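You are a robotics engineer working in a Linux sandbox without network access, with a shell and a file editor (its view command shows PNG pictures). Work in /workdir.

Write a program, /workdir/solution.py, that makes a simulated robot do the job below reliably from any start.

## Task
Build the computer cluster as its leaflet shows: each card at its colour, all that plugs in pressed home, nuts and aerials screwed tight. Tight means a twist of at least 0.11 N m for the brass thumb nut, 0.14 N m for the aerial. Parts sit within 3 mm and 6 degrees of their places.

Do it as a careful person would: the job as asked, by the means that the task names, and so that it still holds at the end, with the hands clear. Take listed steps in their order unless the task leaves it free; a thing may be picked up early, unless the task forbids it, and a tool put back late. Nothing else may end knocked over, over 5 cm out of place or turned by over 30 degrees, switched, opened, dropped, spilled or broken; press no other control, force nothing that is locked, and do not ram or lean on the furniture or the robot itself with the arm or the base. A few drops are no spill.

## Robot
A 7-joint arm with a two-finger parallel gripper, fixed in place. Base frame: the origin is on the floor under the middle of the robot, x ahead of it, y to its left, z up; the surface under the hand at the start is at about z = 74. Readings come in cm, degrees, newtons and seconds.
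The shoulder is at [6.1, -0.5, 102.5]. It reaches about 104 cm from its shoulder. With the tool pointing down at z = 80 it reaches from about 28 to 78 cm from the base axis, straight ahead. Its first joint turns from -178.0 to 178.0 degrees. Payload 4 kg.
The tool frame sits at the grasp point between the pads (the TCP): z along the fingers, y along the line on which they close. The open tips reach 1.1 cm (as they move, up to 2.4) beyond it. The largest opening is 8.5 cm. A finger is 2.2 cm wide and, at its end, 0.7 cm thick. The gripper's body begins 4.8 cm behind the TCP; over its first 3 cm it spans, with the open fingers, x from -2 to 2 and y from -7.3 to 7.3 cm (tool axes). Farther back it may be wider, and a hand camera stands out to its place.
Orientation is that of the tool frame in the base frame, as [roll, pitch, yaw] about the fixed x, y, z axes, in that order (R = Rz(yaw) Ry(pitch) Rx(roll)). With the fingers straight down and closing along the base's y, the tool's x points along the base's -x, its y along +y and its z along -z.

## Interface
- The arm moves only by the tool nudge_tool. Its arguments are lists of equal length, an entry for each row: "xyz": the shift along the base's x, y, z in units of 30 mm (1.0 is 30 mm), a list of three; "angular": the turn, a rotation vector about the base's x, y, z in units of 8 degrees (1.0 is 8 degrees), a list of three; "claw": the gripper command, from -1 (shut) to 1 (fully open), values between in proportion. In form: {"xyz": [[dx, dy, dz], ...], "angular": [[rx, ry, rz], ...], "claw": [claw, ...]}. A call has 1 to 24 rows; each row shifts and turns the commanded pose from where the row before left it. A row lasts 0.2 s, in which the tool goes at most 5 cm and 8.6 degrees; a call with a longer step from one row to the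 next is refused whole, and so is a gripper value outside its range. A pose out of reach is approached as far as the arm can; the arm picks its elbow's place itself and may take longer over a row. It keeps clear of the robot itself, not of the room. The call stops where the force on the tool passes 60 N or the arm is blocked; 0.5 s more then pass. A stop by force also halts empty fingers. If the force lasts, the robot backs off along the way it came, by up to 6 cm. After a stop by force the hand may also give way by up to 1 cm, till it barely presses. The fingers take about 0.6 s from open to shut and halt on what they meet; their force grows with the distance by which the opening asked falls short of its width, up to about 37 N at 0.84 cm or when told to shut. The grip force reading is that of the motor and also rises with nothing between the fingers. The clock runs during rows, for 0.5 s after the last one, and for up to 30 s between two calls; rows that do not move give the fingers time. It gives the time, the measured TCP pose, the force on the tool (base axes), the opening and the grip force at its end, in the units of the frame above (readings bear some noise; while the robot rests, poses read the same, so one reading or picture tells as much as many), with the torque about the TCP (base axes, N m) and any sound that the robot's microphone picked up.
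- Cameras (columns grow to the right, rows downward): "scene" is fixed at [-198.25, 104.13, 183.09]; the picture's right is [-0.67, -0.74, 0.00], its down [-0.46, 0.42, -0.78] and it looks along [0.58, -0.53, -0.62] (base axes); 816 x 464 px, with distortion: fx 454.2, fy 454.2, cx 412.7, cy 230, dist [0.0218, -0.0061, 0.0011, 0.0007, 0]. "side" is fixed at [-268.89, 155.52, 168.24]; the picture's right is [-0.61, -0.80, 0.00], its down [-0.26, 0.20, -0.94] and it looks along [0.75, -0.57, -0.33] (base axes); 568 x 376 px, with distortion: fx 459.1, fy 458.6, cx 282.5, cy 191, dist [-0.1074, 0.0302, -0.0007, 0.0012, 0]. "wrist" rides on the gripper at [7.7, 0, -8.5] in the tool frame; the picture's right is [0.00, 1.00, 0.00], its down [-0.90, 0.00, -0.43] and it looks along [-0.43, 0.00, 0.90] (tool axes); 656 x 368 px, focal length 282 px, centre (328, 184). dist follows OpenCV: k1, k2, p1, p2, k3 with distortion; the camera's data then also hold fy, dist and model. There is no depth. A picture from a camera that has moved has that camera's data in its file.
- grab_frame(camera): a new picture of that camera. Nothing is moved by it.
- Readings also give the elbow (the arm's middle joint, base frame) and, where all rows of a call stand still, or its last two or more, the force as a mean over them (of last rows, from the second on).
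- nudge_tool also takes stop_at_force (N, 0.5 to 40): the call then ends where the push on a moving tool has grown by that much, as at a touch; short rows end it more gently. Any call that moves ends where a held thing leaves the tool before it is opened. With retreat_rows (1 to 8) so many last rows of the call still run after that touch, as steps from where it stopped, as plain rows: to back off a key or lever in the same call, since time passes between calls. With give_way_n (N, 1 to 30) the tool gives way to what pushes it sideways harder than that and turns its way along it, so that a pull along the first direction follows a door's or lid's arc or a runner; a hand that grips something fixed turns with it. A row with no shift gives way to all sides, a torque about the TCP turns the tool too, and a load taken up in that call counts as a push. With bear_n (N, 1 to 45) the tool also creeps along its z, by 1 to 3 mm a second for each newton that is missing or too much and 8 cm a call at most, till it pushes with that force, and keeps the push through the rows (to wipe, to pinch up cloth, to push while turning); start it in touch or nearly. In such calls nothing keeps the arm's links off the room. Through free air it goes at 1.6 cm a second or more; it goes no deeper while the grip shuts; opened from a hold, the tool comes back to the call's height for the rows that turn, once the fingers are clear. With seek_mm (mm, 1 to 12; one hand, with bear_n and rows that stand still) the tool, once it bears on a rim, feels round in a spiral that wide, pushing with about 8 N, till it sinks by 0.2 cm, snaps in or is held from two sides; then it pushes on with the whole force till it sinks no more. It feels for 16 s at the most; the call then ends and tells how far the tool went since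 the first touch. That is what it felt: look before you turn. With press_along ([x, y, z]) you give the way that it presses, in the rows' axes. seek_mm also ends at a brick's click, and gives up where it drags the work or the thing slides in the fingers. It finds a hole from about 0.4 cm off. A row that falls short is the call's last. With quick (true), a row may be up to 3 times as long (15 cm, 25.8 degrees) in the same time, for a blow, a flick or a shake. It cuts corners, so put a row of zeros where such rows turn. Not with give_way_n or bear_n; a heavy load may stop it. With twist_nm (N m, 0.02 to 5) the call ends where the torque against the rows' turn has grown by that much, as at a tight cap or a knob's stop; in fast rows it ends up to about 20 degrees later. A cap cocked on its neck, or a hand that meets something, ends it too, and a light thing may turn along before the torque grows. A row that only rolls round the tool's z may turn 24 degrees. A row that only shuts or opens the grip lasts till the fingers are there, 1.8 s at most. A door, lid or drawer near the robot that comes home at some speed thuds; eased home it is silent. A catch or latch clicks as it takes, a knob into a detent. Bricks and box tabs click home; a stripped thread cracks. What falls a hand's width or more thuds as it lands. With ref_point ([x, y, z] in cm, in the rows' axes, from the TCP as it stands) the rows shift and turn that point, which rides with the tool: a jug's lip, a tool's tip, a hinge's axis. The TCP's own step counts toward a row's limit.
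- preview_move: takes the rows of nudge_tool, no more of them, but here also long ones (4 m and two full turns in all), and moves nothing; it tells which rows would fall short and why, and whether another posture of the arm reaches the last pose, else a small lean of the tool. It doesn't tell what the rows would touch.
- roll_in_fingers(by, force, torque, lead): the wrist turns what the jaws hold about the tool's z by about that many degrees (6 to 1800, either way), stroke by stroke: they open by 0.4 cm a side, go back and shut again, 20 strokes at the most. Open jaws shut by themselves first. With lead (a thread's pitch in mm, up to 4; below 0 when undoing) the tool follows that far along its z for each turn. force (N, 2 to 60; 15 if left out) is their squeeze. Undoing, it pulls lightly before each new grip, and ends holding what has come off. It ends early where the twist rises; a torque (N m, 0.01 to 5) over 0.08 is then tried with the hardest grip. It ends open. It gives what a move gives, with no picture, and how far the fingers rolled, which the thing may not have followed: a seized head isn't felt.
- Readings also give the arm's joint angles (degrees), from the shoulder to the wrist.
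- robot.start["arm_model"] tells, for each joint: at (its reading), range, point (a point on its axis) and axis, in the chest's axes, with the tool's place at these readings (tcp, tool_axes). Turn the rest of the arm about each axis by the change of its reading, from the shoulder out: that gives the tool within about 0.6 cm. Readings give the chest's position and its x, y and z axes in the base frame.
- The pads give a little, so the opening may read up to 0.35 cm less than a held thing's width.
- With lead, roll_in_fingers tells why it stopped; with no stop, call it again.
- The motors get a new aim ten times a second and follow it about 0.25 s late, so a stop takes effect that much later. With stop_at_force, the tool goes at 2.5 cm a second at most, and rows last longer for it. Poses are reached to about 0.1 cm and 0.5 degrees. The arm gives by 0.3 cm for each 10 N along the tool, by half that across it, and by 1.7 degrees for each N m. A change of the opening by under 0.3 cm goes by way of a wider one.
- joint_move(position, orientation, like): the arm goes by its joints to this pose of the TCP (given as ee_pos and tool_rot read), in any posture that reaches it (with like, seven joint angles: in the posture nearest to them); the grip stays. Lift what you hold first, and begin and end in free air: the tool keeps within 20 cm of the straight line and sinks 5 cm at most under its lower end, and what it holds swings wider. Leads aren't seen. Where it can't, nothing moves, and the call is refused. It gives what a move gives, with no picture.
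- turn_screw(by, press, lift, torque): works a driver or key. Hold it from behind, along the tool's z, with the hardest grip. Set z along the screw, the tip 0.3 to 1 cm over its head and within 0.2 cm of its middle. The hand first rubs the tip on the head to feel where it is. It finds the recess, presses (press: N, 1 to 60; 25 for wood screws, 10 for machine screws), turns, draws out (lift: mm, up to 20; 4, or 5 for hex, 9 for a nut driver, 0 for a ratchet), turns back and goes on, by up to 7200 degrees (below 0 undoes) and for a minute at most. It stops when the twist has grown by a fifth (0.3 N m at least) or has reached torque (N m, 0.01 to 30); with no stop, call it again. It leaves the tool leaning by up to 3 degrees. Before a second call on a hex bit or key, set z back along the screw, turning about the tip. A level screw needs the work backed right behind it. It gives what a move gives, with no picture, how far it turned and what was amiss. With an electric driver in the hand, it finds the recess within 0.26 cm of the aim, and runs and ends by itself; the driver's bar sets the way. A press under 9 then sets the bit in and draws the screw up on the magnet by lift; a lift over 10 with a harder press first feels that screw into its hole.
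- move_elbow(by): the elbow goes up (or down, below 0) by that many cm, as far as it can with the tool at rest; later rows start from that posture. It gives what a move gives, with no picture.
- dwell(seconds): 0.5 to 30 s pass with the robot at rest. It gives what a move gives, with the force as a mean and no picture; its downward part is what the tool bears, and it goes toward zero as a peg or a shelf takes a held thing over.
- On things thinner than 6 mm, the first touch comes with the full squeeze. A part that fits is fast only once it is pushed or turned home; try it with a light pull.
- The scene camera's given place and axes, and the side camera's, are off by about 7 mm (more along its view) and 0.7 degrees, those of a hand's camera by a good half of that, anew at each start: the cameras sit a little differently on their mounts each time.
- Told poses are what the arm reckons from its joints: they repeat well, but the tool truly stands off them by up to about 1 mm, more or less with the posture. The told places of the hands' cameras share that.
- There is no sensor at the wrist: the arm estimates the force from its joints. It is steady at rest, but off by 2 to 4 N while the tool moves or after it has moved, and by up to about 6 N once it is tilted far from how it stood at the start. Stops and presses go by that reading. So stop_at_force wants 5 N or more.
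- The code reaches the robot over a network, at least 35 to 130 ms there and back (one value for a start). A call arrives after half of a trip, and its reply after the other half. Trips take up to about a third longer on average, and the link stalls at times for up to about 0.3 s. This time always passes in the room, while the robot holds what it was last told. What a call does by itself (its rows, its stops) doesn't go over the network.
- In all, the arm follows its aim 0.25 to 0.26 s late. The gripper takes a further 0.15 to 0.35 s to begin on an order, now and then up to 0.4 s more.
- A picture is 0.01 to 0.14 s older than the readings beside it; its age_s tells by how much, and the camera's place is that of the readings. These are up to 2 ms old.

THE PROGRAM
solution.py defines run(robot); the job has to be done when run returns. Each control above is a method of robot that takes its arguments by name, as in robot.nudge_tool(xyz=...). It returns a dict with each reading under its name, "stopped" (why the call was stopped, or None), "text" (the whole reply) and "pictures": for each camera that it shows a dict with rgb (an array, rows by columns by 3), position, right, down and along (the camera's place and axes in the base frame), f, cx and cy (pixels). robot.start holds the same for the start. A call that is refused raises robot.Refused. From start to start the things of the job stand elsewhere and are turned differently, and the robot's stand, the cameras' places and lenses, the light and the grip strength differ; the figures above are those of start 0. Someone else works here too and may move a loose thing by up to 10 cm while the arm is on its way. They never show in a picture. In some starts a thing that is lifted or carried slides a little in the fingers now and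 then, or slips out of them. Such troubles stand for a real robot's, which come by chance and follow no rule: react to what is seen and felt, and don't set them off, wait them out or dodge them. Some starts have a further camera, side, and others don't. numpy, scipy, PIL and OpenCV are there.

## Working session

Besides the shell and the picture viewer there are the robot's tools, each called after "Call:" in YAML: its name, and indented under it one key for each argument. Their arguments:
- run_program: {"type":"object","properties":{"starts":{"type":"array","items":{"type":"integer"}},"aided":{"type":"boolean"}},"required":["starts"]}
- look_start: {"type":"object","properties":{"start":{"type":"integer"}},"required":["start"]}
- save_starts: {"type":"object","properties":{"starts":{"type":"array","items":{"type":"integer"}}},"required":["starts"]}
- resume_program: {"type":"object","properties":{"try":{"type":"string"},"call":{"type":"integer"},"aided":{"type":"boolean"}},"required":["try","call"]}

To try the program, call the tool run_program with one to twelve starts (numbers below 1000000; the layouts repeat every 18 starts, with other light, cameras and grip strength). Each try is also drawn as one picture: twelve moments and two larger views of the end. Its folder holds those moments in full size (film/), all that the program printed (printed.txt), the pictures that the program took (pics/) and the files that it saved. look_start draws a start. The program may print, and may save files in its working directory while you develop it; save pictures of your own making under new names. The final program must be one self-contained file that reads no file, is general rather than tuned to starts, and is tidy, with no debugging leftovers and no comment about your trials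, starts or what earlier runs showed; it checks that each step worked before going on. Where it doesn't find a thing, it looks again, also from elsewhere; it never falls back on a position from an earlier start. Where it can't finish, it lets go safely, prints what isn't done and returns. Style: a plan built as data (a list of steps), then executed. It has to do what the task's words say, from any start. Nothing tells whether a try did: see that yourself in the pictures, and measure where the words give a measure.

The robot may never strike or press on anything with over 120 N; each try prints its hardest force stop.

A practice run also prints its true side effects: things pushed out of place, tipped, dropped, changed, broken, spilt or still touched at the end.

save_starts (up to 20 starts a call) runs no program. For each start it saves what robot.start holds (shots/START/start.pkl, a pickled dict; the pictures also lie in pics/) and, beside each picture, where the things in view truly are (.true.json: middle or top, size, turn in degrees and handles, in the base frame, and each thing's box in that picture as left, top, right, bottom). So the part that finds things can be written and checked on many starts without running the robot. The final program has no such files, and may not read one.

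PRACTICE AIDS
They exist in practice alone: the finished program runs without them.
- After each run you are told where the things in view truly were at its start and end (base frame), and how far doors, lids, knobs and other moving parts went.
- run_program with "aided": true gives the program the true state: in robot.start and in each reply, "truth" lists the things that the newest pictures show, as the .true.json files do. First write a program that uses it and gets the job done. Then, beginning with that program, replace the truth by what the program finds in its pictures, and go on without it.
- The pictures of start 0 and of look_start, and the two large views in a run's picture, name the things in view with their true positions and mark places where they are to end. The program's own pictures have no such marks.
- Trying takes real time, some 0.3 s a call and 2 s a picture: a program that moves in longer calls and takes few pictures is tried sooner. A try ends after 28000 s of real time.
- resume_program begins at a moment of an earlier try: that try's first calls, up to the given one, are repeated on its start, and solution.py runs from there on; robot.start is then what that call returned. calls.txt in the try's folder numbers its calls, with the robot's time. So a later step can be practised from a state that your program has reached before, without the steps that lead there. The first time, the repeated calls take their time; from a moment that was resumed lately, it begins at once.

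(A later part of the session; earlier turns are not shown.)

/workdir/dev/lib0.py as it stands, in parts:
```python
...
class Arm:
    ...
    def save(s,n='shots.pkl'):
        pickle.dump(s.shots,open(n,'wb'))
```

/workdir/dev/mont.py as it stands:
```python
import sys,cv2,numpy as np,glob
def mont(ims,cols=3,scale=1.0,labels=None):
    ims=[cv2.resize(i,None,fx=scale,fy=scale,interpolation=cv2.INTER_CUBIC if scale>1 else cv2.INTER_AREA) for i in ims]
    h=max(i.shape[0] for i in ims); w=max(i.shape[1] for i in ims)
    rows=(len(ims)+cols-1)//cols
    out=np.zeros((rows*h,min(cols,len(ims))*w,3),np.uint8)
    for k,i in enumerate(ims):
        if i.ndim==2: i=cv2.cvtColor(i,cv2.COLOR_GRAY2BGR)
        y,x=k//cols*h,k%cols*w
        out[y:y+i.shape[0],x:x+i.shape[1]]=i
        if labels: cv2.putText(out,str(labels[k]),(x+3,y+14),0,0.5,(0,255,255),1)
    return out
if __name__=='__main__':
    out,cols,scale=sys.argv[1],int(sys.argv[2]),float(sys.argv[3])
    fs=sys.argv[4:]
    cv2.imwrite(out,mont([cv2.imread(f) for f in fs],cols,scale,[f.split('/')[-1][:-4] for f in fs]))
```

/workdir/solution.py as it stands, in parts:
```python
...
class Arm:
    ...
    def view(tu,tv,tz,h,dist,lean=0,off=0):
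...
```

View /workdir/v/a.png

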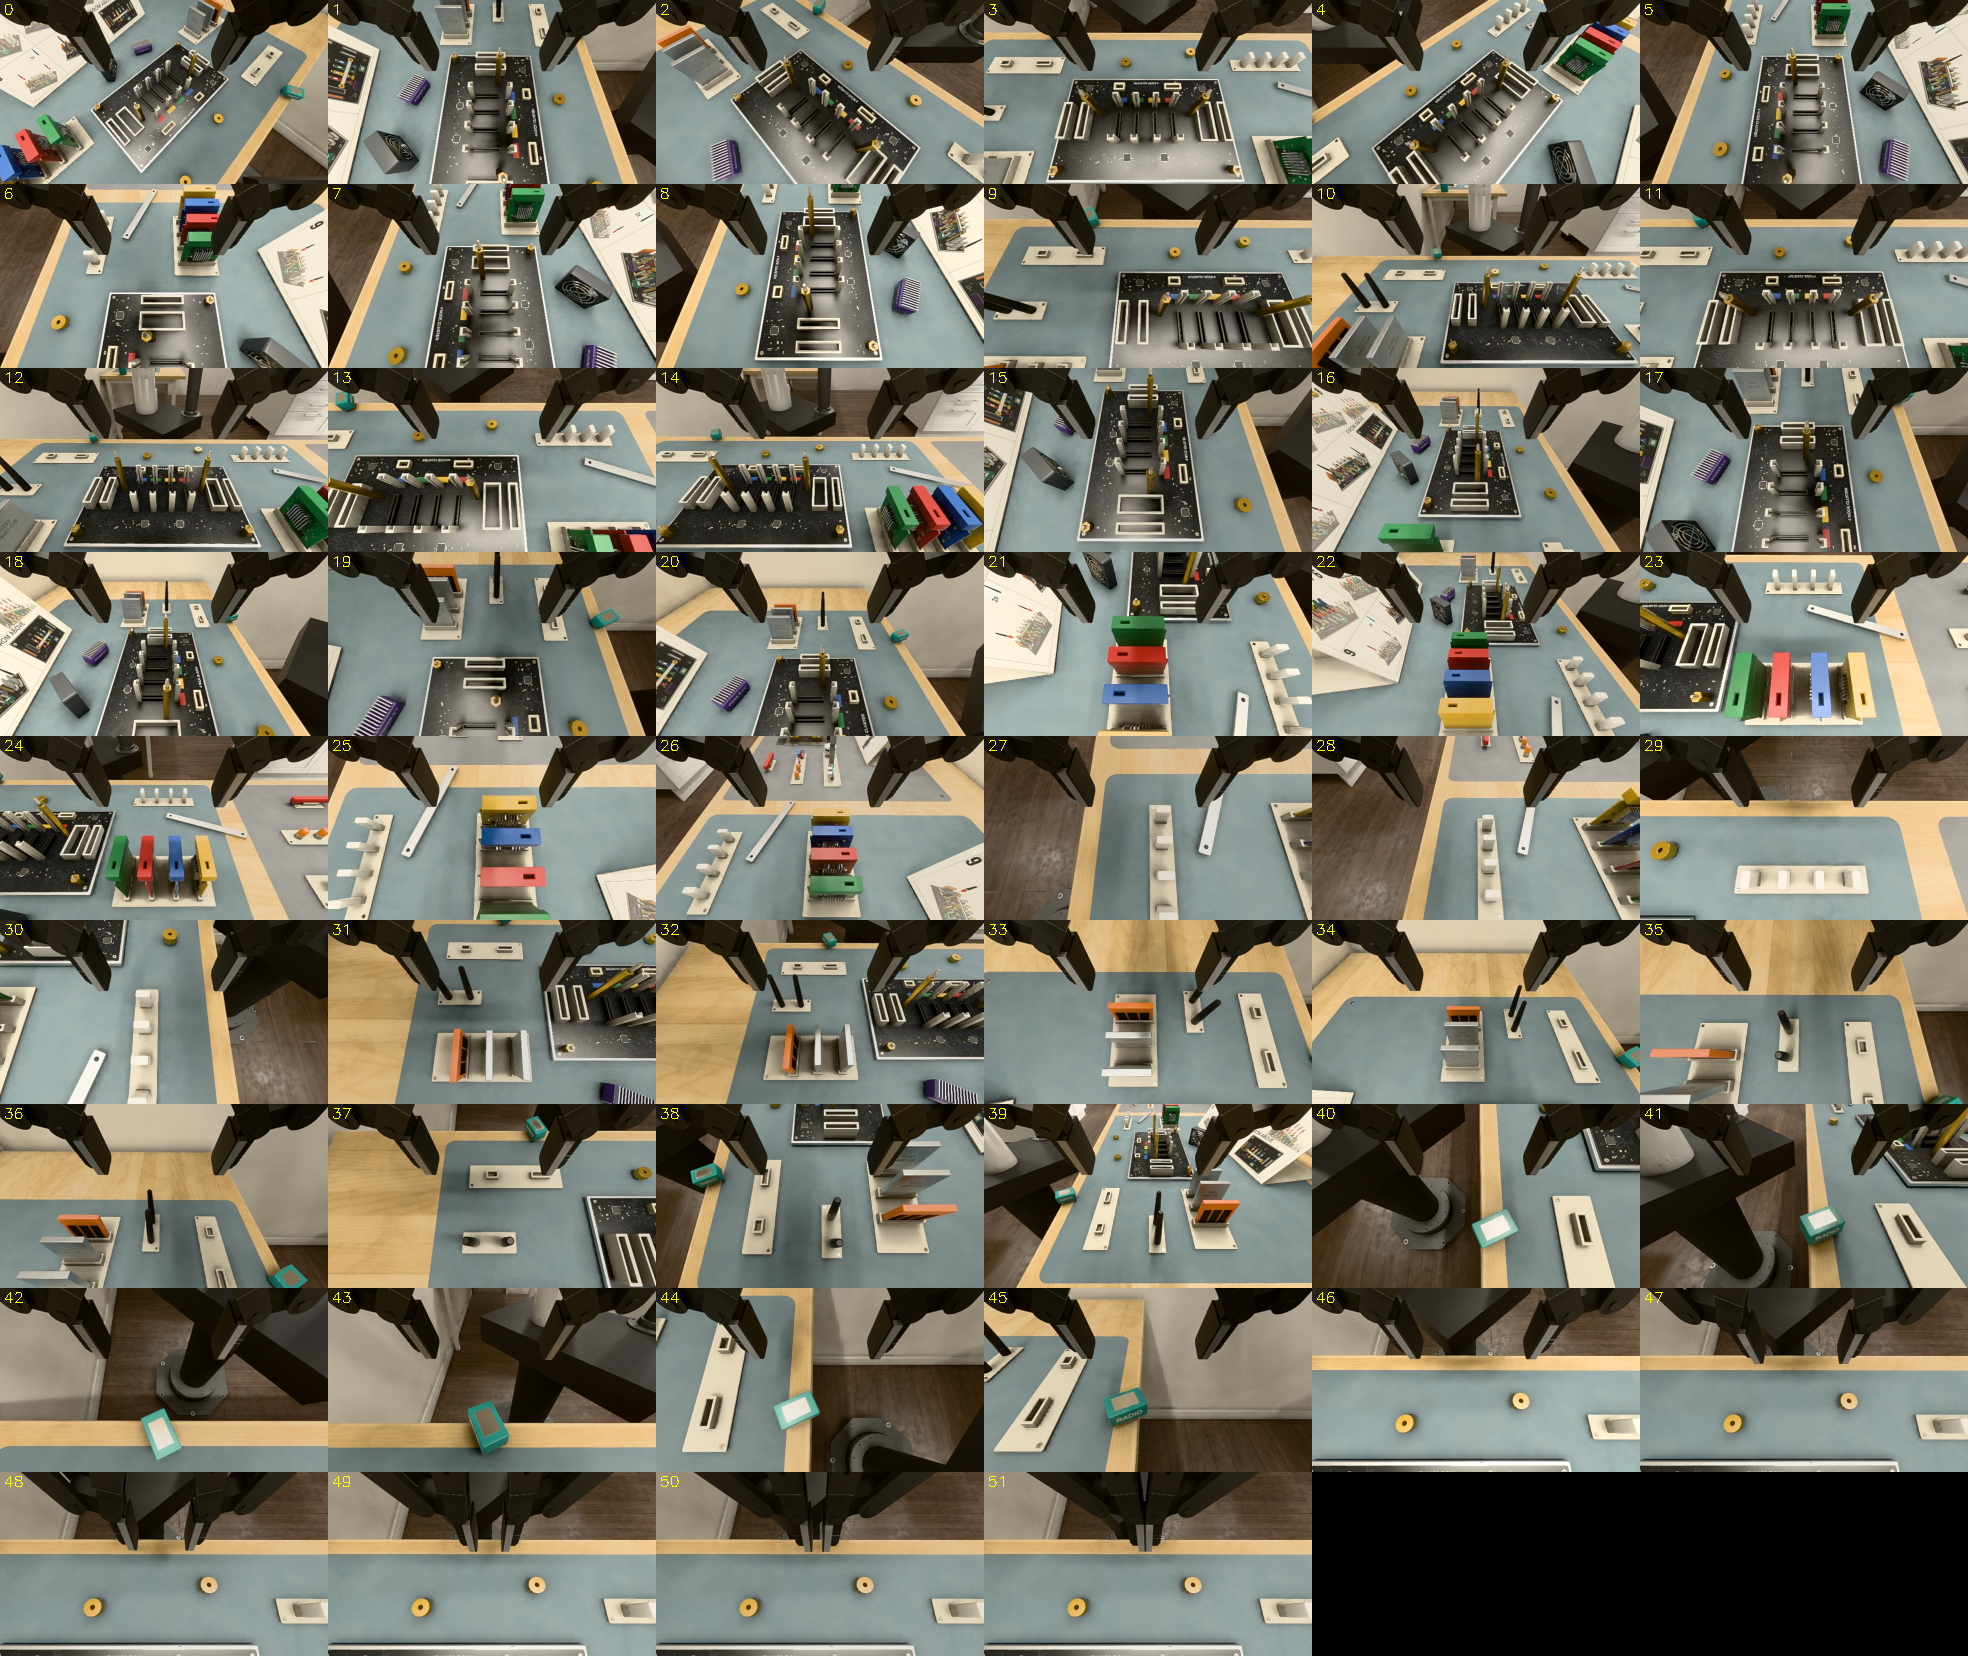

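```bash
cd /workdir; cat > dev/ba.py <<'EOF'
import pickle,cv2,numpy as np,sys
from scipy.spatial.transform import Rotation as Rot
from scipy.optimize import least_squares
S=pickle.load(open('runs/004_start11/shots.pkl','rb'))+pickle.load(open('runs/003_start11/shots.pkl','rb'))
P=[s['pictures']['wrist'] for s in S]
def cam(p,x):
    R=np.array([p['right'],p['down'],p['along']]).T; u,_,vt=np.linalg.svd(R); R=u@vt
    return R@Rot.from_rotvec(x[3:6]).as_matrix(), p['position']+R@x[:3]
sift=cv2.SIFT_create(contrastThreshold=0.02)
mask=np.full((368,656),255,np.uint8); mask[220:,:245]=0; mask[220:,415:]=0
F=[]
for p in P:
    g=cv2.cvtColor(p['rgb'],cv2.COLOR_RGB2GRAY)
    k,d=cv2.SIFT_create(contrastThreshold=0.02,enable_precise_upscale=True).detectAndCompute(g,mask); F.append((np.array([q.pt for q in k]),d))
bf=cv2.BFMatcher(); M=[]
def rays(p,uv,x):
    R,c=cam(p,x); f=p['f']*(1+x[6]); n=(uv-[p['cx']+x[7],p['cy']+x[8]])/f
    n=n*(1+x[9]*(n**2).sum(1,keepdims=True))
    d=np.c_[n,np.ones(len(n))]@R.T
    return c,d
def res(i,j,a,b,x):
    c1,d1=rays(P[i],a,x); c2,d2=rays(P[j],b,x)
    n=np.cross(d1,d2); nn=np.linalg.norm(n,axis=1)
    t1=(np.cross(c2-c1,d2)*n).sum(1)/nn**2; t2=(np.cross(c2-c1,d1)*n).sum(1)/nn**2
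    return (n@(c2-c1))/nn/np.hypot(t1,t2)*282, c1+d1*t1[:,None]
for i in range(len(P)):
    for j in range(i):
        m=[a for a,b in bf.knnMatch(F[i][1],F[j][1],k=2) if a.distance<0.65*b.distance]
        if len(m)<10: continue
        a=F[i][0][[q.queryIdx for q in m]]; b=F[j][0][[q.trainIdx for q in m]]
        r,X=res(i,j,a,b,np.zeros(10)); ok=(abs(r)<12)&(X[:,2]>70)&(X[:,2]<100)
        if ok.sum()>=8: M.append((i,j,a[ok],b[ok]))
print(len(M),sum(len(m[2]) for m in M))
for free in (10,6):
    def full(y):
        x=np.array([0,0,0,0,0,0,0,-.5,-.5,0.]); x[:free]=y; return x
    r=least_squares(lambda y:np.concatenate([res(*m,full(y))[0] for m in M]),np.zeros(free),loss='cauchy',f_scale=0.5,x_scale='jac')
    print(np.round(r.x,4),np.median(abs(r.fun)))
x=full(r.x)
X=np.concatenate([res(*m,x)[1] for m in M]); h,e=np.histogram(X[:,2],np.arange(73.5,76,0.05)); print([(round(a,2),b) for a,b in zip(e.tolist(),h.tolist()) if b>30])
pickle.dump([dict(rgb=p['rgb'],R=cam(p,x)[0],c=cam(p,x)[1],f=p['f']) for p in P],open('dev/cal11.pkl','wb')); np.save('dev/x11.npy',x)
print(P[0]['f'])
EOF
python3 dev/ba.py; python3 -c "
import pickle
print([pickle.load(open(f'shots/{s}/start.pkl','rb'))['pictures']['wrist']['f'] for s in range(18)])"
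```

```text
308 9705
[-1.7870e-01  2.2850e-01  2.4380e-01 -2.7000e-03 -3.2000e-03 -8.0000e-04
 -6.0000e-04 -2.3160e-01 -1.0699e+00 -6.0000e-04] 0.25561079304343315
[-0.1913  0.2492  0.2273 -0.004  -0.0035 -0.0007] 0.2550365441308048
[(74.2, 41), (74.25, 34), (74.3, 44), (74.35, 42), (74.4, 38), (74.45, 37), (74.5, 36), (74.55, 41), (74.6, 51), (74.65, 62), (74.7, 62), (74.75, 72), (74.8, 89), (74.85, 98), (74.9, 142), (74.95, 164), (75.0, 164), (75.05, 125), (75.1, 90), (75.15, 72), (75.2, 44), (75.25, 60), (75.3, 46), (75.35, 45), (75.4, 36), (75.45, 33), (75.5, 43), (75.55, 50), (75.6, 59), (75.65, 73), (75.7, 89), (75.75, 81), (75.8, 80), (75.85, 63), (75.9, 58)]
282.2
[282.2, 282.2, 282.2, 282.2, 282.2, 282.2, 282.2, 282.2, 282.2, 282.2, 282.2, 282.2, 282.2, 282.2, 282.2, 282.2, 282.2, 282.2]
```

```bash
cd /workdir; cat > dev/ortho.py <<'EOF'
import pickle,cv2,numpy as np,sys
from mont import mont
C=pickle.load(open('/workdir/dev/cal11.pkl','rb'))
U=np.array([1,-1,0])/2**.5; V=np.array([1,1,0])/2**.5; Z=np.array([0,0,1.])
def uvz(u,v,z): return U*u+V*v+Z*z
def proj(c,P):
    q=(P-c['c'])@c['R']; return q[...,:2]/q[...,2:]*c['f']+[327.5,183.5]
def ortho(k,o,ax,ay,xr,yr,s=60,grid=1):
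    c=C[k] if isinstance(k,int) else k
    xs=np.arange(xr[0],xr[1],1/s); ys=np.arange(yr[1],yr[0],-1/s)
    P=o+xs[None,:,None]*ax+ys[:,None,None]*ay; uv=proj(c,P).astype(np.float32)
    im=cv2.remap(c['rgb'][:,:,::-1],uv[...,0],uv[...,1],cv2.INTER_CUBIC)
    im=(255*(im/255.)**0.7).astype(np.uint8)
    for x in np.arange(np.ceil(xr[0]),xr[1],grid):
        for y in np.arange(np.ceil(yr[0]),yr[1],grid):
            cv2.drawMarker(im,(int(round((x-xr[0])*s)),int(round((yr[1]-y)*s))),(255,0,255),0,5)
        cv2.putText(im,'%g'%x,(int((x-xr[0])*s)-8,im.shape[0]-4),0,0.45,(0,255,255),1)
    for y in np.arange(np.ceil(yr[0]),yr[1],grid): cv2.putText(im,'%g'%y,(2,int((yr[1]-y)*s)+4),0,0.45,(0,255,255),1)
    return im
EOF
cd dev; python3 -c "
from ortho import *
o=uvz(-4,53,74)
for k in range(len(C)): print(k,np.round([(C[k]['c']-o)@a for a in (U,V,Z)],1),end='; ')
cv2.imwrite('../v/a.png',np.vstack([ortho(57,o+Z*1.0,U,V,(-16,16),(-10,10),60),ortho(12,o-V*1.5,U,Z,(-16,16),(0,12),60)]))
"
```

```text
0 [-10.4 -10.7  32.5]; 1 [-6.1 -0.3 26.1]; 2 [-4.5  4.  26.1]; 3 [-0.2  5.9 26.1]; 4 [ 4.1  4.4 26. ]; 5 [ 6.  0. 26.]; 6 [-7.   0.1 24.1]; 7 [ 3.1  0.1 24.1]; 8 [13.2 -0.  24.1]; 9 [ 9.8  2.9 24.1]; 10 [ 9.8 17.2 24.6]; 11 [-0.2  2.9 24.2]; 12 [-0.2 17.2 24.6]; 13 [-10.1   2.9  24.2]; 14 [-10.2  16.4  24.7]; 15 [-12.7  -1.1  24. ]; 16 [-27.2  -1.1  24.6]; 17 [-2.6 -1.1 24.1]; 18 [-17.2  -1.1  24.6]; 19 [ 7.3 -1.1 24. ]; 20 [-7.3 -1.1 24.7]; 21 [-29.    5.4  21.4]; 22 [-37.1   5.4  23.7]; 23 [-26.4   8.3  21.5]; 24 [-26.5  14.8  23.9]; 25 [-24.3   4.5  21.5]; 26 [-15.9   4.6  24. ]; 27 [-24.6 -14.9  17.5]; 28 [-18.8 -15.   19.8]; 29 [-26.7 -13.3  17.4]; 30 [-28.3 -15.3  17.4]; 31 [25.1  9.2 24.4]; 32 [25.1 13.7 25.9]; 33 [22.5  6.2 24.4]; 34 [12.8  6.2 26.5]; 35 [28.5 -4.3 22.4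]; 36 [16.9 -4.2 24.7]; 37 [30.7 -1.7 22.5]; 38 [33.2 -3.8 22.5]; 39 [44.8 -4.  24.7]; 40 [ 23.9 -24.3  15.8]; 41 [ 30.2 -24.2  13.7]; 42 [ 22.2 -22.7  15.8]; 43 [ 22.1 -16.5  13.7]; 44 [ 20.6 -24.6  15.8]; 45 [ 14.3 -24.6  13.7]; 46 [  0.2 -20.5  46.3]; 47 [-6.9  6.6 15.6]; 48 [ 4.   6.7 15.4]; 49 [13.1  6.6 15.5]; 50 [-6.8 11.7 21.5]; 51 [ 4.2 11.7 21.5]; 52 [13.  11.7 21.5]; 53 [-7.1 15.6 27.5]; 54 [ 4.  15.7 27.5]; 55 [13.  15.7 27.6]; 56 [-8.9 -7.5 23.4]; 57 [ 0.  -7.5 23.5]; 58 [ 9.1 -7.5 23.4]; 59 [  9.  -14.5  23.4]; 60 [  0.1 -14.4  23.4]; 61 [ -9.  -14.5  23.4]; 62 [-25.8 -21.5  15.4]; 63 [-25.9  -1.4  20.4]; 64 [26.1 -1.5 21.4]; 65 [ 30.1 -10.5  21.5]; 
```

View /workdir/v/a.png

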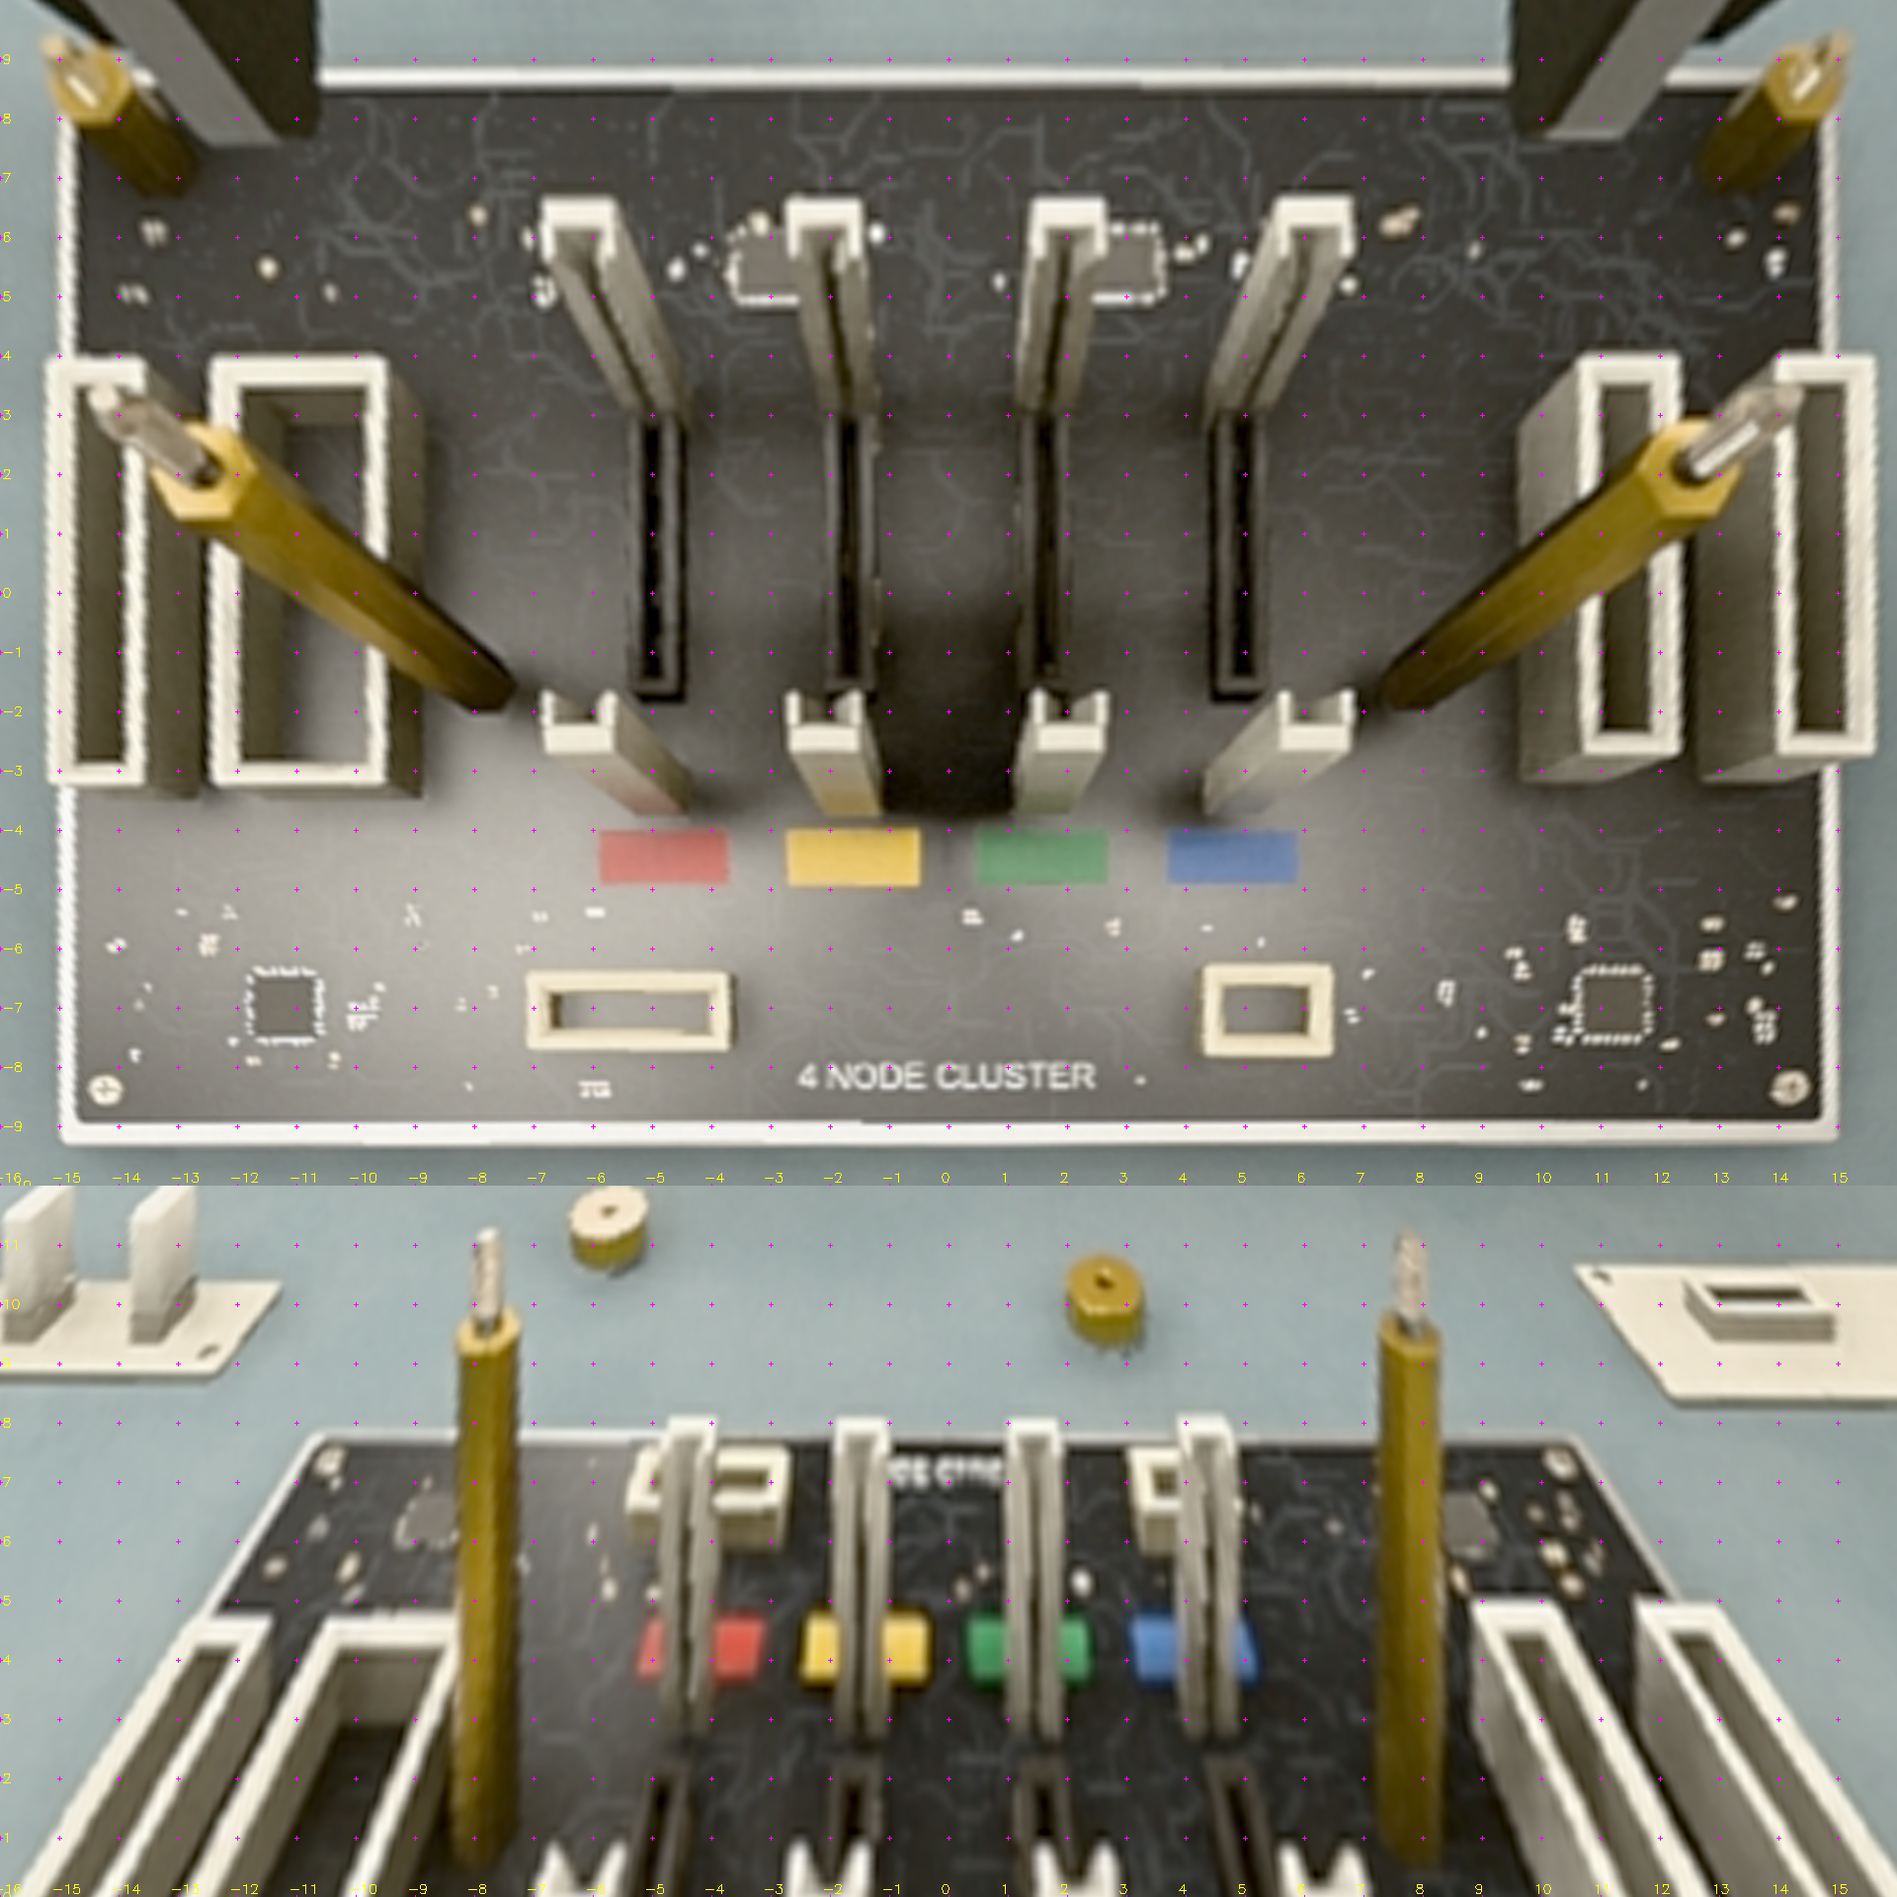

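```bash
mkdir -p /workdir/src; cd /workdir; cat > src/a_geometry.py <<'EOF'
"""Builds the computer cluster as its leaflet shows.

The wrist camera is matched against solid models of the parts to find them, on the table
and in the fingers. The plan (PLAN) lists the leaflet's steps; each is carried out, checked
by force and by sight, and tried again where it did not work. Lengths are in cm.
"""
import itertools
from dataclasses import dataclass, field
from functools import lru_cache

import cv2
import numpy as np
from scipy.spatial.transform import Rotation

# ---------------------------------------------------------------- poses and solids

EX, EY, EZ = np.eye(3)
norm = np.linalg.norm


def pose(at=(0, 0, 0), axes=None):
    result = np.eye(4)
    result[:3, 3] = at
    if axes is not None:
        result[:3, :3] = axes
    return result


def turn(axis, degrees):
    return pose(axes=Rotation.from_rotvec(np.multiply(axis, degrees), degrees=True).as_matrix())


def inverse(frame):
    return pose(-frame[:3, 3] @ frame[:3, :3], frame[:3, :3].T)


def apply(frame, points):
    return np.asarray(points) @ frame[:3, :3].T + frame[:3, 3]


def moved(frame, step):
    """The frame shifted by step[:3] and turned about its origin by step[3:] (radians)."""
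    return pose(frame[:3, 3] + step[:3], cv2.Rodrigues(np.array(step[3:], float))[0] @ frame[:3, :3])


def step_between(start, end):
    """The step for which moved(start, step) is end."""
    rotation = Rotation.from_matrix(end[:3, :3] @ start[:3, :3].T)
    return np.r_[end[:3, 3] - start[:3, 3], rotation.as_rotvec()]


def apart(first, second):
    """Distance and angle (degrees) between two poses."""
    step = step_between(first, second)
    return norm(step[:3]), np.degrees(norm(step[3:]))


def raised(frame, height):
    return pose(EZ * height) @ frame


def unit(vectors):
    return vectors / (norm(vectors, axis=-1, keepdims=True) + 1e-12)


class Solid:
    """A convex body between two counter-clockwise rings of corners."""

    def __init__(self, lower, upper, paint, rounded=False):
        count = len(lower)
        self.paint = paint
        self.corners = np.vstack([lower, upper]).astype(float)
        ring = np.arange(count)
        onward = (ring + 1) % count
        triples = self.corners[np.vstack([np.c_[ring, onward, ring + count],
                                          [2, 1, 0], [count, count + 1, count + 2]])]
        normals = unit(np.cross(triples[:, 1] - triples[:, 0], triples[:, 2] - triples[:, 0]))
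        self.planes = np.c_[normals, -(normals * triples[:, 0]).sum(1)]
        self.edges = self.corners[np.vstack([np.c_[ring, onward], np.c_[ring, onward] + count,
                                             np.c_[onward, onward + count]])]
        self.edge_normals = normals[np.vstack([np.c_[ring, np.full(count, count)],
                                               np.c_[ring, np.full(count, count + 1)],
                                               np.c_[ring, onward]])]
        self.outline_only = np.r_[np.zeros(2 * count, bool), np.full(count, rounded)]


def box(width, depth, bottom, top, paint, x=0.0, y=0.0):
    ring = np.array([[-1, -1], [1, -1], [1, 1], [-1, 1]]) * [width / 2, depth / 2] + [x, y]
    return Solid(np.c_[ring, [bottom] * 4], np.c_[ring, [top] * 4], paint)


def rod(diameter, bottom, top, paint, x=0.0, y=0.0, sides=12, top_diameter=None):
    """A prism or cone; with more than six sides it stands for a round one."""
    angles = np.arange(sides) * 2 * np.pi / sides
    ring = np.c_[np.cos(angles), np.sin(angles)] / 2
    upper = ring * (top_diameter or diameter) + [x, y]
    return Solid(np.c_[ring * diameter + [x, y], [bottom] * sides], np.c_[upper, [top] * sides],
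                 paint, rounded=sides > 6)


def pocket(width, depth, wall, bottom, top, paint, x=0.0, y=0.0):
    """Four walls round an opening of the given width and depth."""
    return [solid for side in (-1, 1) for solid in (
        box(wall, depth + 2 * wall, bottom, top, paint, x + side * (width + wall) / 2, y),
        box(width, wall, bottom, top, paint, x, y + side * (depth + wall) / 2))]


class Shape:
    """Several solids as one rigid body, in arrays."""
    FACES = 14

    def __init__(self, solids):
        self.solids = solids
        self.planes = np.array([np.resize(s.planes, (self.FACES, 4)) for s in solids])
        self.corners = np.array([np.resize(s.corners, (2 * self.FACES, 3)) for s in solids])
        self.edges = np.vstack([s.edges for s in solids])
        self.edge_normals = np.vstack([s.edge_normals for s in solids])
        self.outline_only = np.concatenate([s.outline_only for s in solids])
        self.edge_solid = np.repeat(np.arange(len(solids)), [len(s.edges) for s in solids])
        self.paints = np.array([s.paint for s in solids], float)
        self.low, self.high = self.corners.min((0, 1)), self.corners.max((0, 1))
        self.middle = (self.low + self.high) / 2
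        self.radius = norm(self.high - self.middle)
EOF
cat > src/c_vision.py <<'EOF'

# ---------------------------------------------------------------- matching models to pictures

NOMINAL_MOUNT = pose((7.7, 0, -8.5), np.c_[[0, 1, 0], unit(np.array([-0.903, 0, -0.4296])),
                                           unit(np.array([-0.4296, 0, 0.903]))])


class View:
    """A wrist picture with the told pose of its camera and the lens's offset from that."""

    def __init__(self, picture, opening, lens):
        self.rgb = picture["rgb"]
        self.smooth = cv2.GaussianBlur(self.rgb.astype(np.float32), (0, 0), 0.6)
        self.focal = picture["f"]
        self.centre = np.array([picture["cx"], picture["cy"]]) - 0.5
        left, _, right = np.linalg.svd(np.c_[picture["right"], picture["down"], picture["along"]])
        self.told = pose(picture["position"], left @ right)
        self.opening = opening
        self.lens = lens

    @property
    def camera(self):
        return self.told @ self.lens.offset

    def pixels(self, local):
        """Pixels of points that are given in the camera's frame."""
        return local[..., :2] / np.maximum(local[..., 2:], 0.5) * self.focal + self.centre

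    def project(self, points):
        return self.pixels(apply(inverse(self.camera), points))

    def rays(self, pixels):
        return np.c_[(pixels - self.centre) / self.focal, np.ones(len(pixels))]

    def at_height(self, pixels, height):
        camera = self.camera
        rays = self.rays(np.atleast_2d(pixels)) @ camera[:3, :3].T
        return camera[:3, 3] + rays * (height - camera[2, 3]) / np.minimum(rays[:, 2:], -1e-3)

    def inside(self, pixels, margin=3):
        size = np.array(self.rgb.shape[1::-1])
        return ((pixels > margin) & (pixels < size - 1 - margin)).all(-1)

    def colours(self, pixels):
        """Colours at an array (n, m, 2) of pixels."""
        return cv2.remap(self.smooth, pixels.astype(np.float32), None, cv2.INTER_LINEAR,
                         borderMode=cv2.BORDER_REPLICATE)


class Tracer:
    """Casts a view's rays at bodies, which are (shape, pose) pairs."""

    def __init__(self, view, bodies):
        self.view = view
        to_camera = inverse(view.camera)
        self.up = to_camera[:3, 2]
        self.planes = np.vstack([s.planes @ inverse(to_camera @ at) for s, at in bodies])
        corners = np.vstack([apply(to_camera @ at, s.corners) for s, at in bodies])
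        pixels = view.pixels(corners)
        self.low, self.high = pixels.min(1), pixels.max(1)
        self.high[corners[..., 2].max(1) < 0.5] = -np.inf
        self.paints = np.vstack([s.paints for s, _ in bodies] + [BACKGROUND])

    def cast(self, pixels):
        """Depth, solid (-1 for none) and face normal at which each pixel's ray ends."""
        depth = np.full(len(pixels), np.inf)
        solid = np.full(len(pixels), -1)
        normal = np.tile(self.up, (len(pixels), 1))
        x, y = pixels[:, :1], pixels[:, 1:]
        ray, near = np.nonzero((x > self.low[:, 0]) & (x < self.high[:, 0])
                               & (y > self.low[:, 1]) & (y < self.high[:, 1]))
        planes = self.planes[near]
        slope = np.einsum("nfk,nk->nf", planes[..., :3], self.view.rays(pixels)[ray])
        reach = -planes[..., 3] / np.where(slope == 0, 1e-12, slope)
        entries = np.where(slope < 0, reach, -np.inf)
        entry = entries.max(1)
        hits = np.flatnonzero((entry > 0) & (entry < np.where(slope >= 0, reach, np.inf).min(1)))
        hits = hits[np.argsort(-entry[hits])]
        depth[ray[hits]], solid[ray[hits]] = entry[hits], near[hits]
        normal[ray[hits]] = planes[hits, entries[hits].argmax(1), :3]
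        return depth, solid, normal

    def shades(self, pixels):
        """Expected colour, how sure that colour is, the solid and its normal at each pixel."""
        _, solid, normal = self.cast(pixels)
        light = 0.55 + 0.45 * np.clip(normal @ self.up, -0.3, 1)
        return self.paints[solid, :3] * light[:, None], self.paints[solid, 3], solid, normal


class Outline:
    """Points on those edges of a shape that a view should show, with the contrast expected."""

    def __init__(self, view, shape, at, others, spacing=4.0):
        self.view = view
        local = inverse(view.camera) @ at
        ends = apply(local, shape.edges)
        facing = np.einsum("efk,ek->ef", shape.edge_normals @ local[:3, :3].T, ends[:, 0]) < 0
        shown = facing.any(1) & ~(shape.outline_only & facing.all(1)) & (ends[..., 2].min(1) > 1)
        run = np.diff(view.pixels(ends), axis=1)[:, 0]
        length = norm(run, axis=1)
        counts = np.minimum(np.where(shown & (length > 1.5), np.ceil(length / spacing), 0), 150)
        counts = counts.astype(int)
        edge = np.repeat(np.arange(len(counts)), counts)
        share = (np.arange(len(edge)) - (np.cumsum(counts) - counts)[edge] + 0.5) / counts[edge]
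        points = shape.edges[edge, 0] + share[:, None] * (shape.edges[edge, 1] - shape.edges[edge, 0])
        across = unit(run[edge, ::-1] * [1, -1])
        seen = apply(local, points)
        pixels = view.pixels(seen)
        tracer = Tracer(view, [(shape, at)] + others)
        (before, sure_before, solid_before, normal_before), (after, sure_after, solid_after, normal_after) = (
            tracer.shades(pixels + side * 0.8 * across) for side in (-1, 1))
        own = shape.edge_solid[edge]
        crease = (normal_before * normal_after).sum(1) < 0.9
        keep = (view.inside(pixels) & (tracer.cast(pixels)[0] > seen[:, 2] - 0.04)
                & ((solid_before == own) | (solid_after == own))
                & (np.minimum(sure_before, sure_after) >= 0)
                & (norm(after - before, axis=1) > np.where(crease, 25, 8)))
        self.edge, self.share = edge[keep], share[keep]
        self.points, self.across = points[keep], across[keep]
        contrast = (after - before)[keep]
        self.contrast = unit(contrast)
        self.sure = (np.minimum(sure_before, sure_after)[keep]
                     * np.clip(norm(contrast, axis=1) / 60 - 0.5, 0, 1))

    def strength(self, at, reach):
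        """How much like the expected edge the picture is, across each point: and the pixels."""
        pixels = self.view.project(apply(at, self.points))
        steps = np.arange(-reach - 1, reach + 1.1, 0.5)
        line = pixels[:, None] + steps[:, None] * self.across[:, None]
        along = self.across[:, None, ::-1] * [-1, 1]
        profile = sum(self.view.colours(line + k * along) for k in (-1.2, 0, 1.2)) / 3
        slope = profile[:, 2:] - profile[:, :-2]
        size = norm(slope, axis=2)
        agreement = np.einsum("nsk,nk->ns", slope, self.contrast) / (size + 1e-6)
        sure = self.sure[:, None]
        return size * (1 - sure + sure * np.clip(0.4 + 1.5 * agreement, 0, 1)), pixels

    def match(self, at, reach):
        """Offset (pixels) from each point to the likeliest edge within reach, and its weight."""
        if not len(self.points):
            return np.zeros(0), np.zeros(0)
        strength, _ = self.strength(at, reach)
        left, middle, right = strength[:, :-2], strength[:, 1:-1], strength[:, 2:]
        steps = np.arange(middle.shape[1]) * 0.5 - reach
        clarity = np.where((middle >= left) & (middle > right) & (middle > 5), middle / (middle + 15), 0)
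        best = (clarity * np.exp(-(steps / reach) ** 2)).argmax(1)
        left, middle, right, clarity = (a[np.arange(len(best)), best] for a in (left, middle, right, clarity))
        fine = 0.25 * (right - left) / np.maximum(2 * middle - left - right, 1e-6)
        return steps[best] + np.clip(fine, -0.25, 0.25), clarity

    def gradient(self, at):
        """The points in the base frame, and how each one's offset grows as it moves."""
        camera = self.view.camera
        points = apply(at, self.points)
        local = apply(inverse(camera), points)
        slope = np.c_[self.across, -(self.across * local[:, :2]).sum(1) / local[:, 2]]
        return points, (slope * self.view.focal / local[:, 2:]) @ camera[:3, :3].T
EOF
cat > dev/measure.py <<'EOF'
import pickle,sys,types
exec(open('/workdir/src/a_geometry.py').read())
BACKGROUND=(120,140,145,0.6)
exec(open('/workdir/src/c_vision.py').read())
from mont import mont
CREAM=(230,225,205,1); BOARD=(50,50,50,1); BLACK=(25,25,25,1); SILVER=(225,225,225,0.4); BRASS=(215,165,40,0.7); WHITE=(240,238,230,1)
RED=(200,50,50,1);YELLOW=(230,185,50,1);GREEN=(50,150,85,1);BLUE=(50,100,190,1); ORANGE=(240,125,50,1); TEAL=(50,170,160,1); PURPLE=(100,50,160,1); STEEL=(170,175,180,0.2); DARK=(70,70,72,1)
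U=np.array([1,-1,0])/2**.5; V=np.array([1,1,0])/2**.5
def uvz(u,v,z): return U*u+V*v+EZ*z
def load(files,x):
    out=[]
    for f in files:
        for s in pickle.load(open(f,'rb')):
            lens=types.SimpleNamespace(offset=moved(np.eye(4),x)); out.append(View(s['pictures']['wrist'],8.5,lens))
    return out
MASK=(0,0,0,-1)
HAND=Shape([box(2.8,3.6,-6,1.3,MASK,0,s*5.85) for s in(-1,1)]+[box(4.4,15,-9,-3.0,MASK)])
def hand(v): return (HAND,v.told@inverse(NOMINAL_MOUNT))
def draw(v,outs,scale=3,pad=12,flip=True,reach=2):
    px=[v.project(apply(at,o.points)) for o,at in outs]; allp=np.vstack(px)
    if not len(allp): return np.zeros((10,10,3),np.uint8)
    lo=np.maximum(allp.min(0)-pad,0).astype(int); hi=(allp.max(0)+pad).astype(int)
    im=cv2.resize(v.rgb[lo[1]:hi[1],lo[0]:hi[0],::-1],None,fx=scale,fy=scale,interpolation=cv2.INTER_CUBIC)
    im=(255*(im/255.)**0.75).astype(np.uint8)
    for (o,at),p in zip(outs,px):
        off,w=o.match(at,reach)
        for q,a,b in zip(p,off,w):
            cv2.circle(im,tuple(np.round(((q-lo+.5)*scale-.5)*16).astype(int).tolist()),16,(0,255,0) if b>0 and abs(a)<.7 else (255,0,255),-1,cv2.LINE_AA,4)
    return np.ascontiguousarray(im[::-1,::-1]) if flip else im
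def fit_params(build,par,views,free=None,others=lambda v:[],reaches=(5,4,3,2,2,1.5,1.5),view_sd=(0.03,0.0005),mount=False,sd=0.3,quiet=False):
    "build(par)->list of (shape,at)"
    free=free or list(par); n=len(free); nv=len(views)
    for v in views:
        if not hasattr(v,'d'): v.d=np.zeros(6); v.told0=v.told.copy()
    for reach in reaches:
        B=build(par); dB=[]
        for k in free:
            b=build({**par,k:par[k]+1e-3}); dB.append([(apply(a2,s2.edges)-apply(a,s.edges))/1e-3 for (s,a),(s2,a2) in zip(B,b)])
        N=n+6+6*nv; H=np.zeros((N,N)); g=np.zeros(N); R=[]
        for j,v in enumerate(views):
            for bi,(s,at) in enumerate(B):
                o=Outline(v,s,at,[hand(v)]+others(v)+B[:bi]+B[bi+1:],3)
                if not len(o.points): continue
                off,w=o.match(at,reach); P,G=o.gradient(at); R.append(off[w>0])
                w=w/(1+(off/(0.25*reach))**2)/0.6**2
                Jp=np.array([((d[bi][o.edge,0]*(1-o.share[:,None])+d[bi][o.edge,1]*o.share[:,None])*G).sum(1) for d in dB]).T
                c=v.camera; Jv=-np.c_[G,np.cross(P-c[:3,3],G)]
                Jm=np.c_[Jv[:,:3]@v.told[:3,:3],Jv[:,3:]@v.told[:3,:3]]
                J=np.c_[Jp,Jm,Jv]; idx=np.r_[np.arange(n+6),n+6+6*j+np.arange(6)]
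                H[np.ix_(idx,idx)]+=J.T@(J*w[:,None]); g[idx]+=J.T@(w*off)
        pv=1/np.repeat(view_sd,3)**2
        H+=np.diag(np.r_[np.full(n,1/sd**2),np.full(6,1 if mount else 1e14),np.tile(pv,nv)])
        g[n+6:]-=np.concatenate([v.d*pv for v in views])
        x=np.linalg.solve(H,g); S=np.sqrt(np.diag(np.linalg.inv(H)))
        for i,k in enumerate(free): par[k]+=x[i]
        for j,v in enumerate(views):
            v.d+=x[n+6+6*j:][:6]; v.told=moved(v.told0,v.d); v.lens.offset=moved(v.lens.offset,x[n:n+6])
    if not quiet: print('med',np.median(abs(np.concatenate(R))).round(3),' '.join('%s=%.3f(%d)'%(k,par[k],S[i]*1000) for i,k in enumerate(free)))
    return par
def show(build,par,views,out,cols=3,scale=3,others=lambda v:[]):
    B=build(par)
    cv2.imwrite(out,mont([draw(v,[(Outline(v,s,at,[hand(v)]+others(v)+B[:i]+B[i+1:],3),at) for i,(s,at) in enumerate(B)],scale) for v in views],cols))
EOF
cat > dev/m_chassis.py <<'EOF'
from measure import *
import time
Vs=load(['/workdir/runs/004_start11/shots.pkl','/workdir/runs/003_start11/shots.pkl'],np.load('x11.npy'))
par=dict(u=-4,v=53,yaw=-45,pw=30.4,pd=18.4,ph=0.6,bw=29.8,bd=17.8,bh=0.8,pitch=3.2,ly=-4.4,lw=2.2,ld=0.9,
 ry0=-3.5,ry1=3.3,rw=0.95,rd=0.4,rh=6.0,px=7.8,py=-1.5,pD=1.1,pH=9.5,sD=0.45,sH=11.0,jx=13.4,jy=7.4,jD=1.1,jH=2.6,jsD=0.45,jsH=3.6,
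 fx=-10.1,fw=2.1,fd=6.1,fh=2.8,fy=0,dx=-13.3,dw=0.9,dd=6.1,dh=2.8,dy=0,wall=0.3,s1=10.4,s2=13.4,sw=0.9,sd=5.5,sh=3.2,sy=0,
 mx=-5.2,my=-7,mw=2.7,md=0.7,mh=1.7,nx=5.2,ny=-7,nw=1.5,nd=0.9,mwall=0.3)
def build(p):
    p=types.SimpleNamespace(**p); b=p.bh
    S=[box(p.pw,p.pd,0,p.ph,SILVER),box(p.bw,p.bd,p.ph,b,BOARD)]
    for k,c in enumerate((RED,YELLOW,GREEN,BLUE)):
        x=(k-1.5)*p.pitch
        S+=[box(p.lw,p.ld,b,b+.01,c,x,p.ly)]
        for y,s in ((p.ry0,1),(p.ry1,-1)):
            S+=[box(p.rw,p.rd,b,p.rh,CREAM,x,y),box(p.rw,0.35,b,p.rh-.3,CREAM,x,y+s*(p.rd/2+.175))]
    for s in(-1,1):
        S+=[rod(p.pD,b,p.pH,BRASS,s*p.px,p.py,6),rod(p.sD,p.pH,p.sH,SILVER,s*p.px,p.py),rod(p.jD,b,p.jH,BRASS,s*p.jx,p.jy,6),rod(p.jsD,p.jH,p.jsH,SILVER,s*p.jx,p.jy)]
    S+=pocket(p.fw,p.fd,p.wall,b,p.fh,CREAM,p.fx,p.fy)+pocket(p.dw,p.dd,p.wall,b,p.dh,CREAM,p.dx,p.dy)
    for x in(p.s1,p.s2): S+=pocket(p.sw,p.sd,p.wall,b,p.sh,CREAM,x,p.sy)
    S+=pocket(p.mw,p.md,p.mwall,b,p.mh,CREAM,p.mx,p.my)+pocket(p.nw,p.nd,p.mwall,b,p.mh,CREAM,p.nx,p.ny)
    return [(Shape(S),pose(uvz(p.u,p.v,74))@turn(EZ,p.yaw))]
if __name__=='__main__':
    t=time.time()
    vs=Vs[:21]+Vs[56:62]
    fit_params(build,par,vs,mount=True,reaches=(5,4,4,3,3,2,2,2,1.5,1.5)); print(time.time()-t)
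    print(np.round(step_between(np.eye(4),vs[0].lens.offset),4)); np.save('x11b.npy',step_between(np.eye(4),vs[0].lens.offset))
    print(np.round(np.std([v.d for v in vs],0),4))
    for v in vs[::3]: print(np.round(apply(v.told@inverse(v.told0),uvz(-4,53,76))-uvz(-4,53,76),3))
    show(build,par,[Vs[57],Vs[12]],'../v/a.png',1,4)
    pickle.dump(par,open('par_chassis.pkl','wb'))
EOF
cd dev; python3 m_chassis.py
```

```text
Traceback (most recent call last):
  File "/workdir/dev/m_chassis.py", line 3, in <module>
    Vs=load(['/workdir/runs/004_start11/shots.pkl','/workdir/runs/003_start11/shots.pkl'],np.load('x11.npy'))
  File "/workdir/dev/measure.py", line 14, in load
    lens=types.SimpleNamespace(offset=moved(np.eye(4),x)); out.append(View(s['pictures']['wrist'],8.5,lens))
                                      ~~~~~^^^^^^^^^^^^^
  File "<string>", line 43, in moved
cv2.error: OpenCV(4.12.0) /io/opencv/modules/calib3d/src/calibration_base.cpp:131: error: (-2:Unspecified error) in function 'void cv::Rodrigues(cv::InputArray, cv::OutputArray, cv::OutputArray)'
> Input matrix must be 1x3 or 3x1 for a rotation vector, or 3x3 for a rotation matrix:
>     '((srcSz == Size(3, 1) || srcSz == Size(1, 3)) && srccn == 1) || (srcSz == Size(1, 1) && srccn == 3) || (srcSz == Size(3, 3) && srccn == 1)'
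> where
>     'srcSz' is [1 x 7]
```

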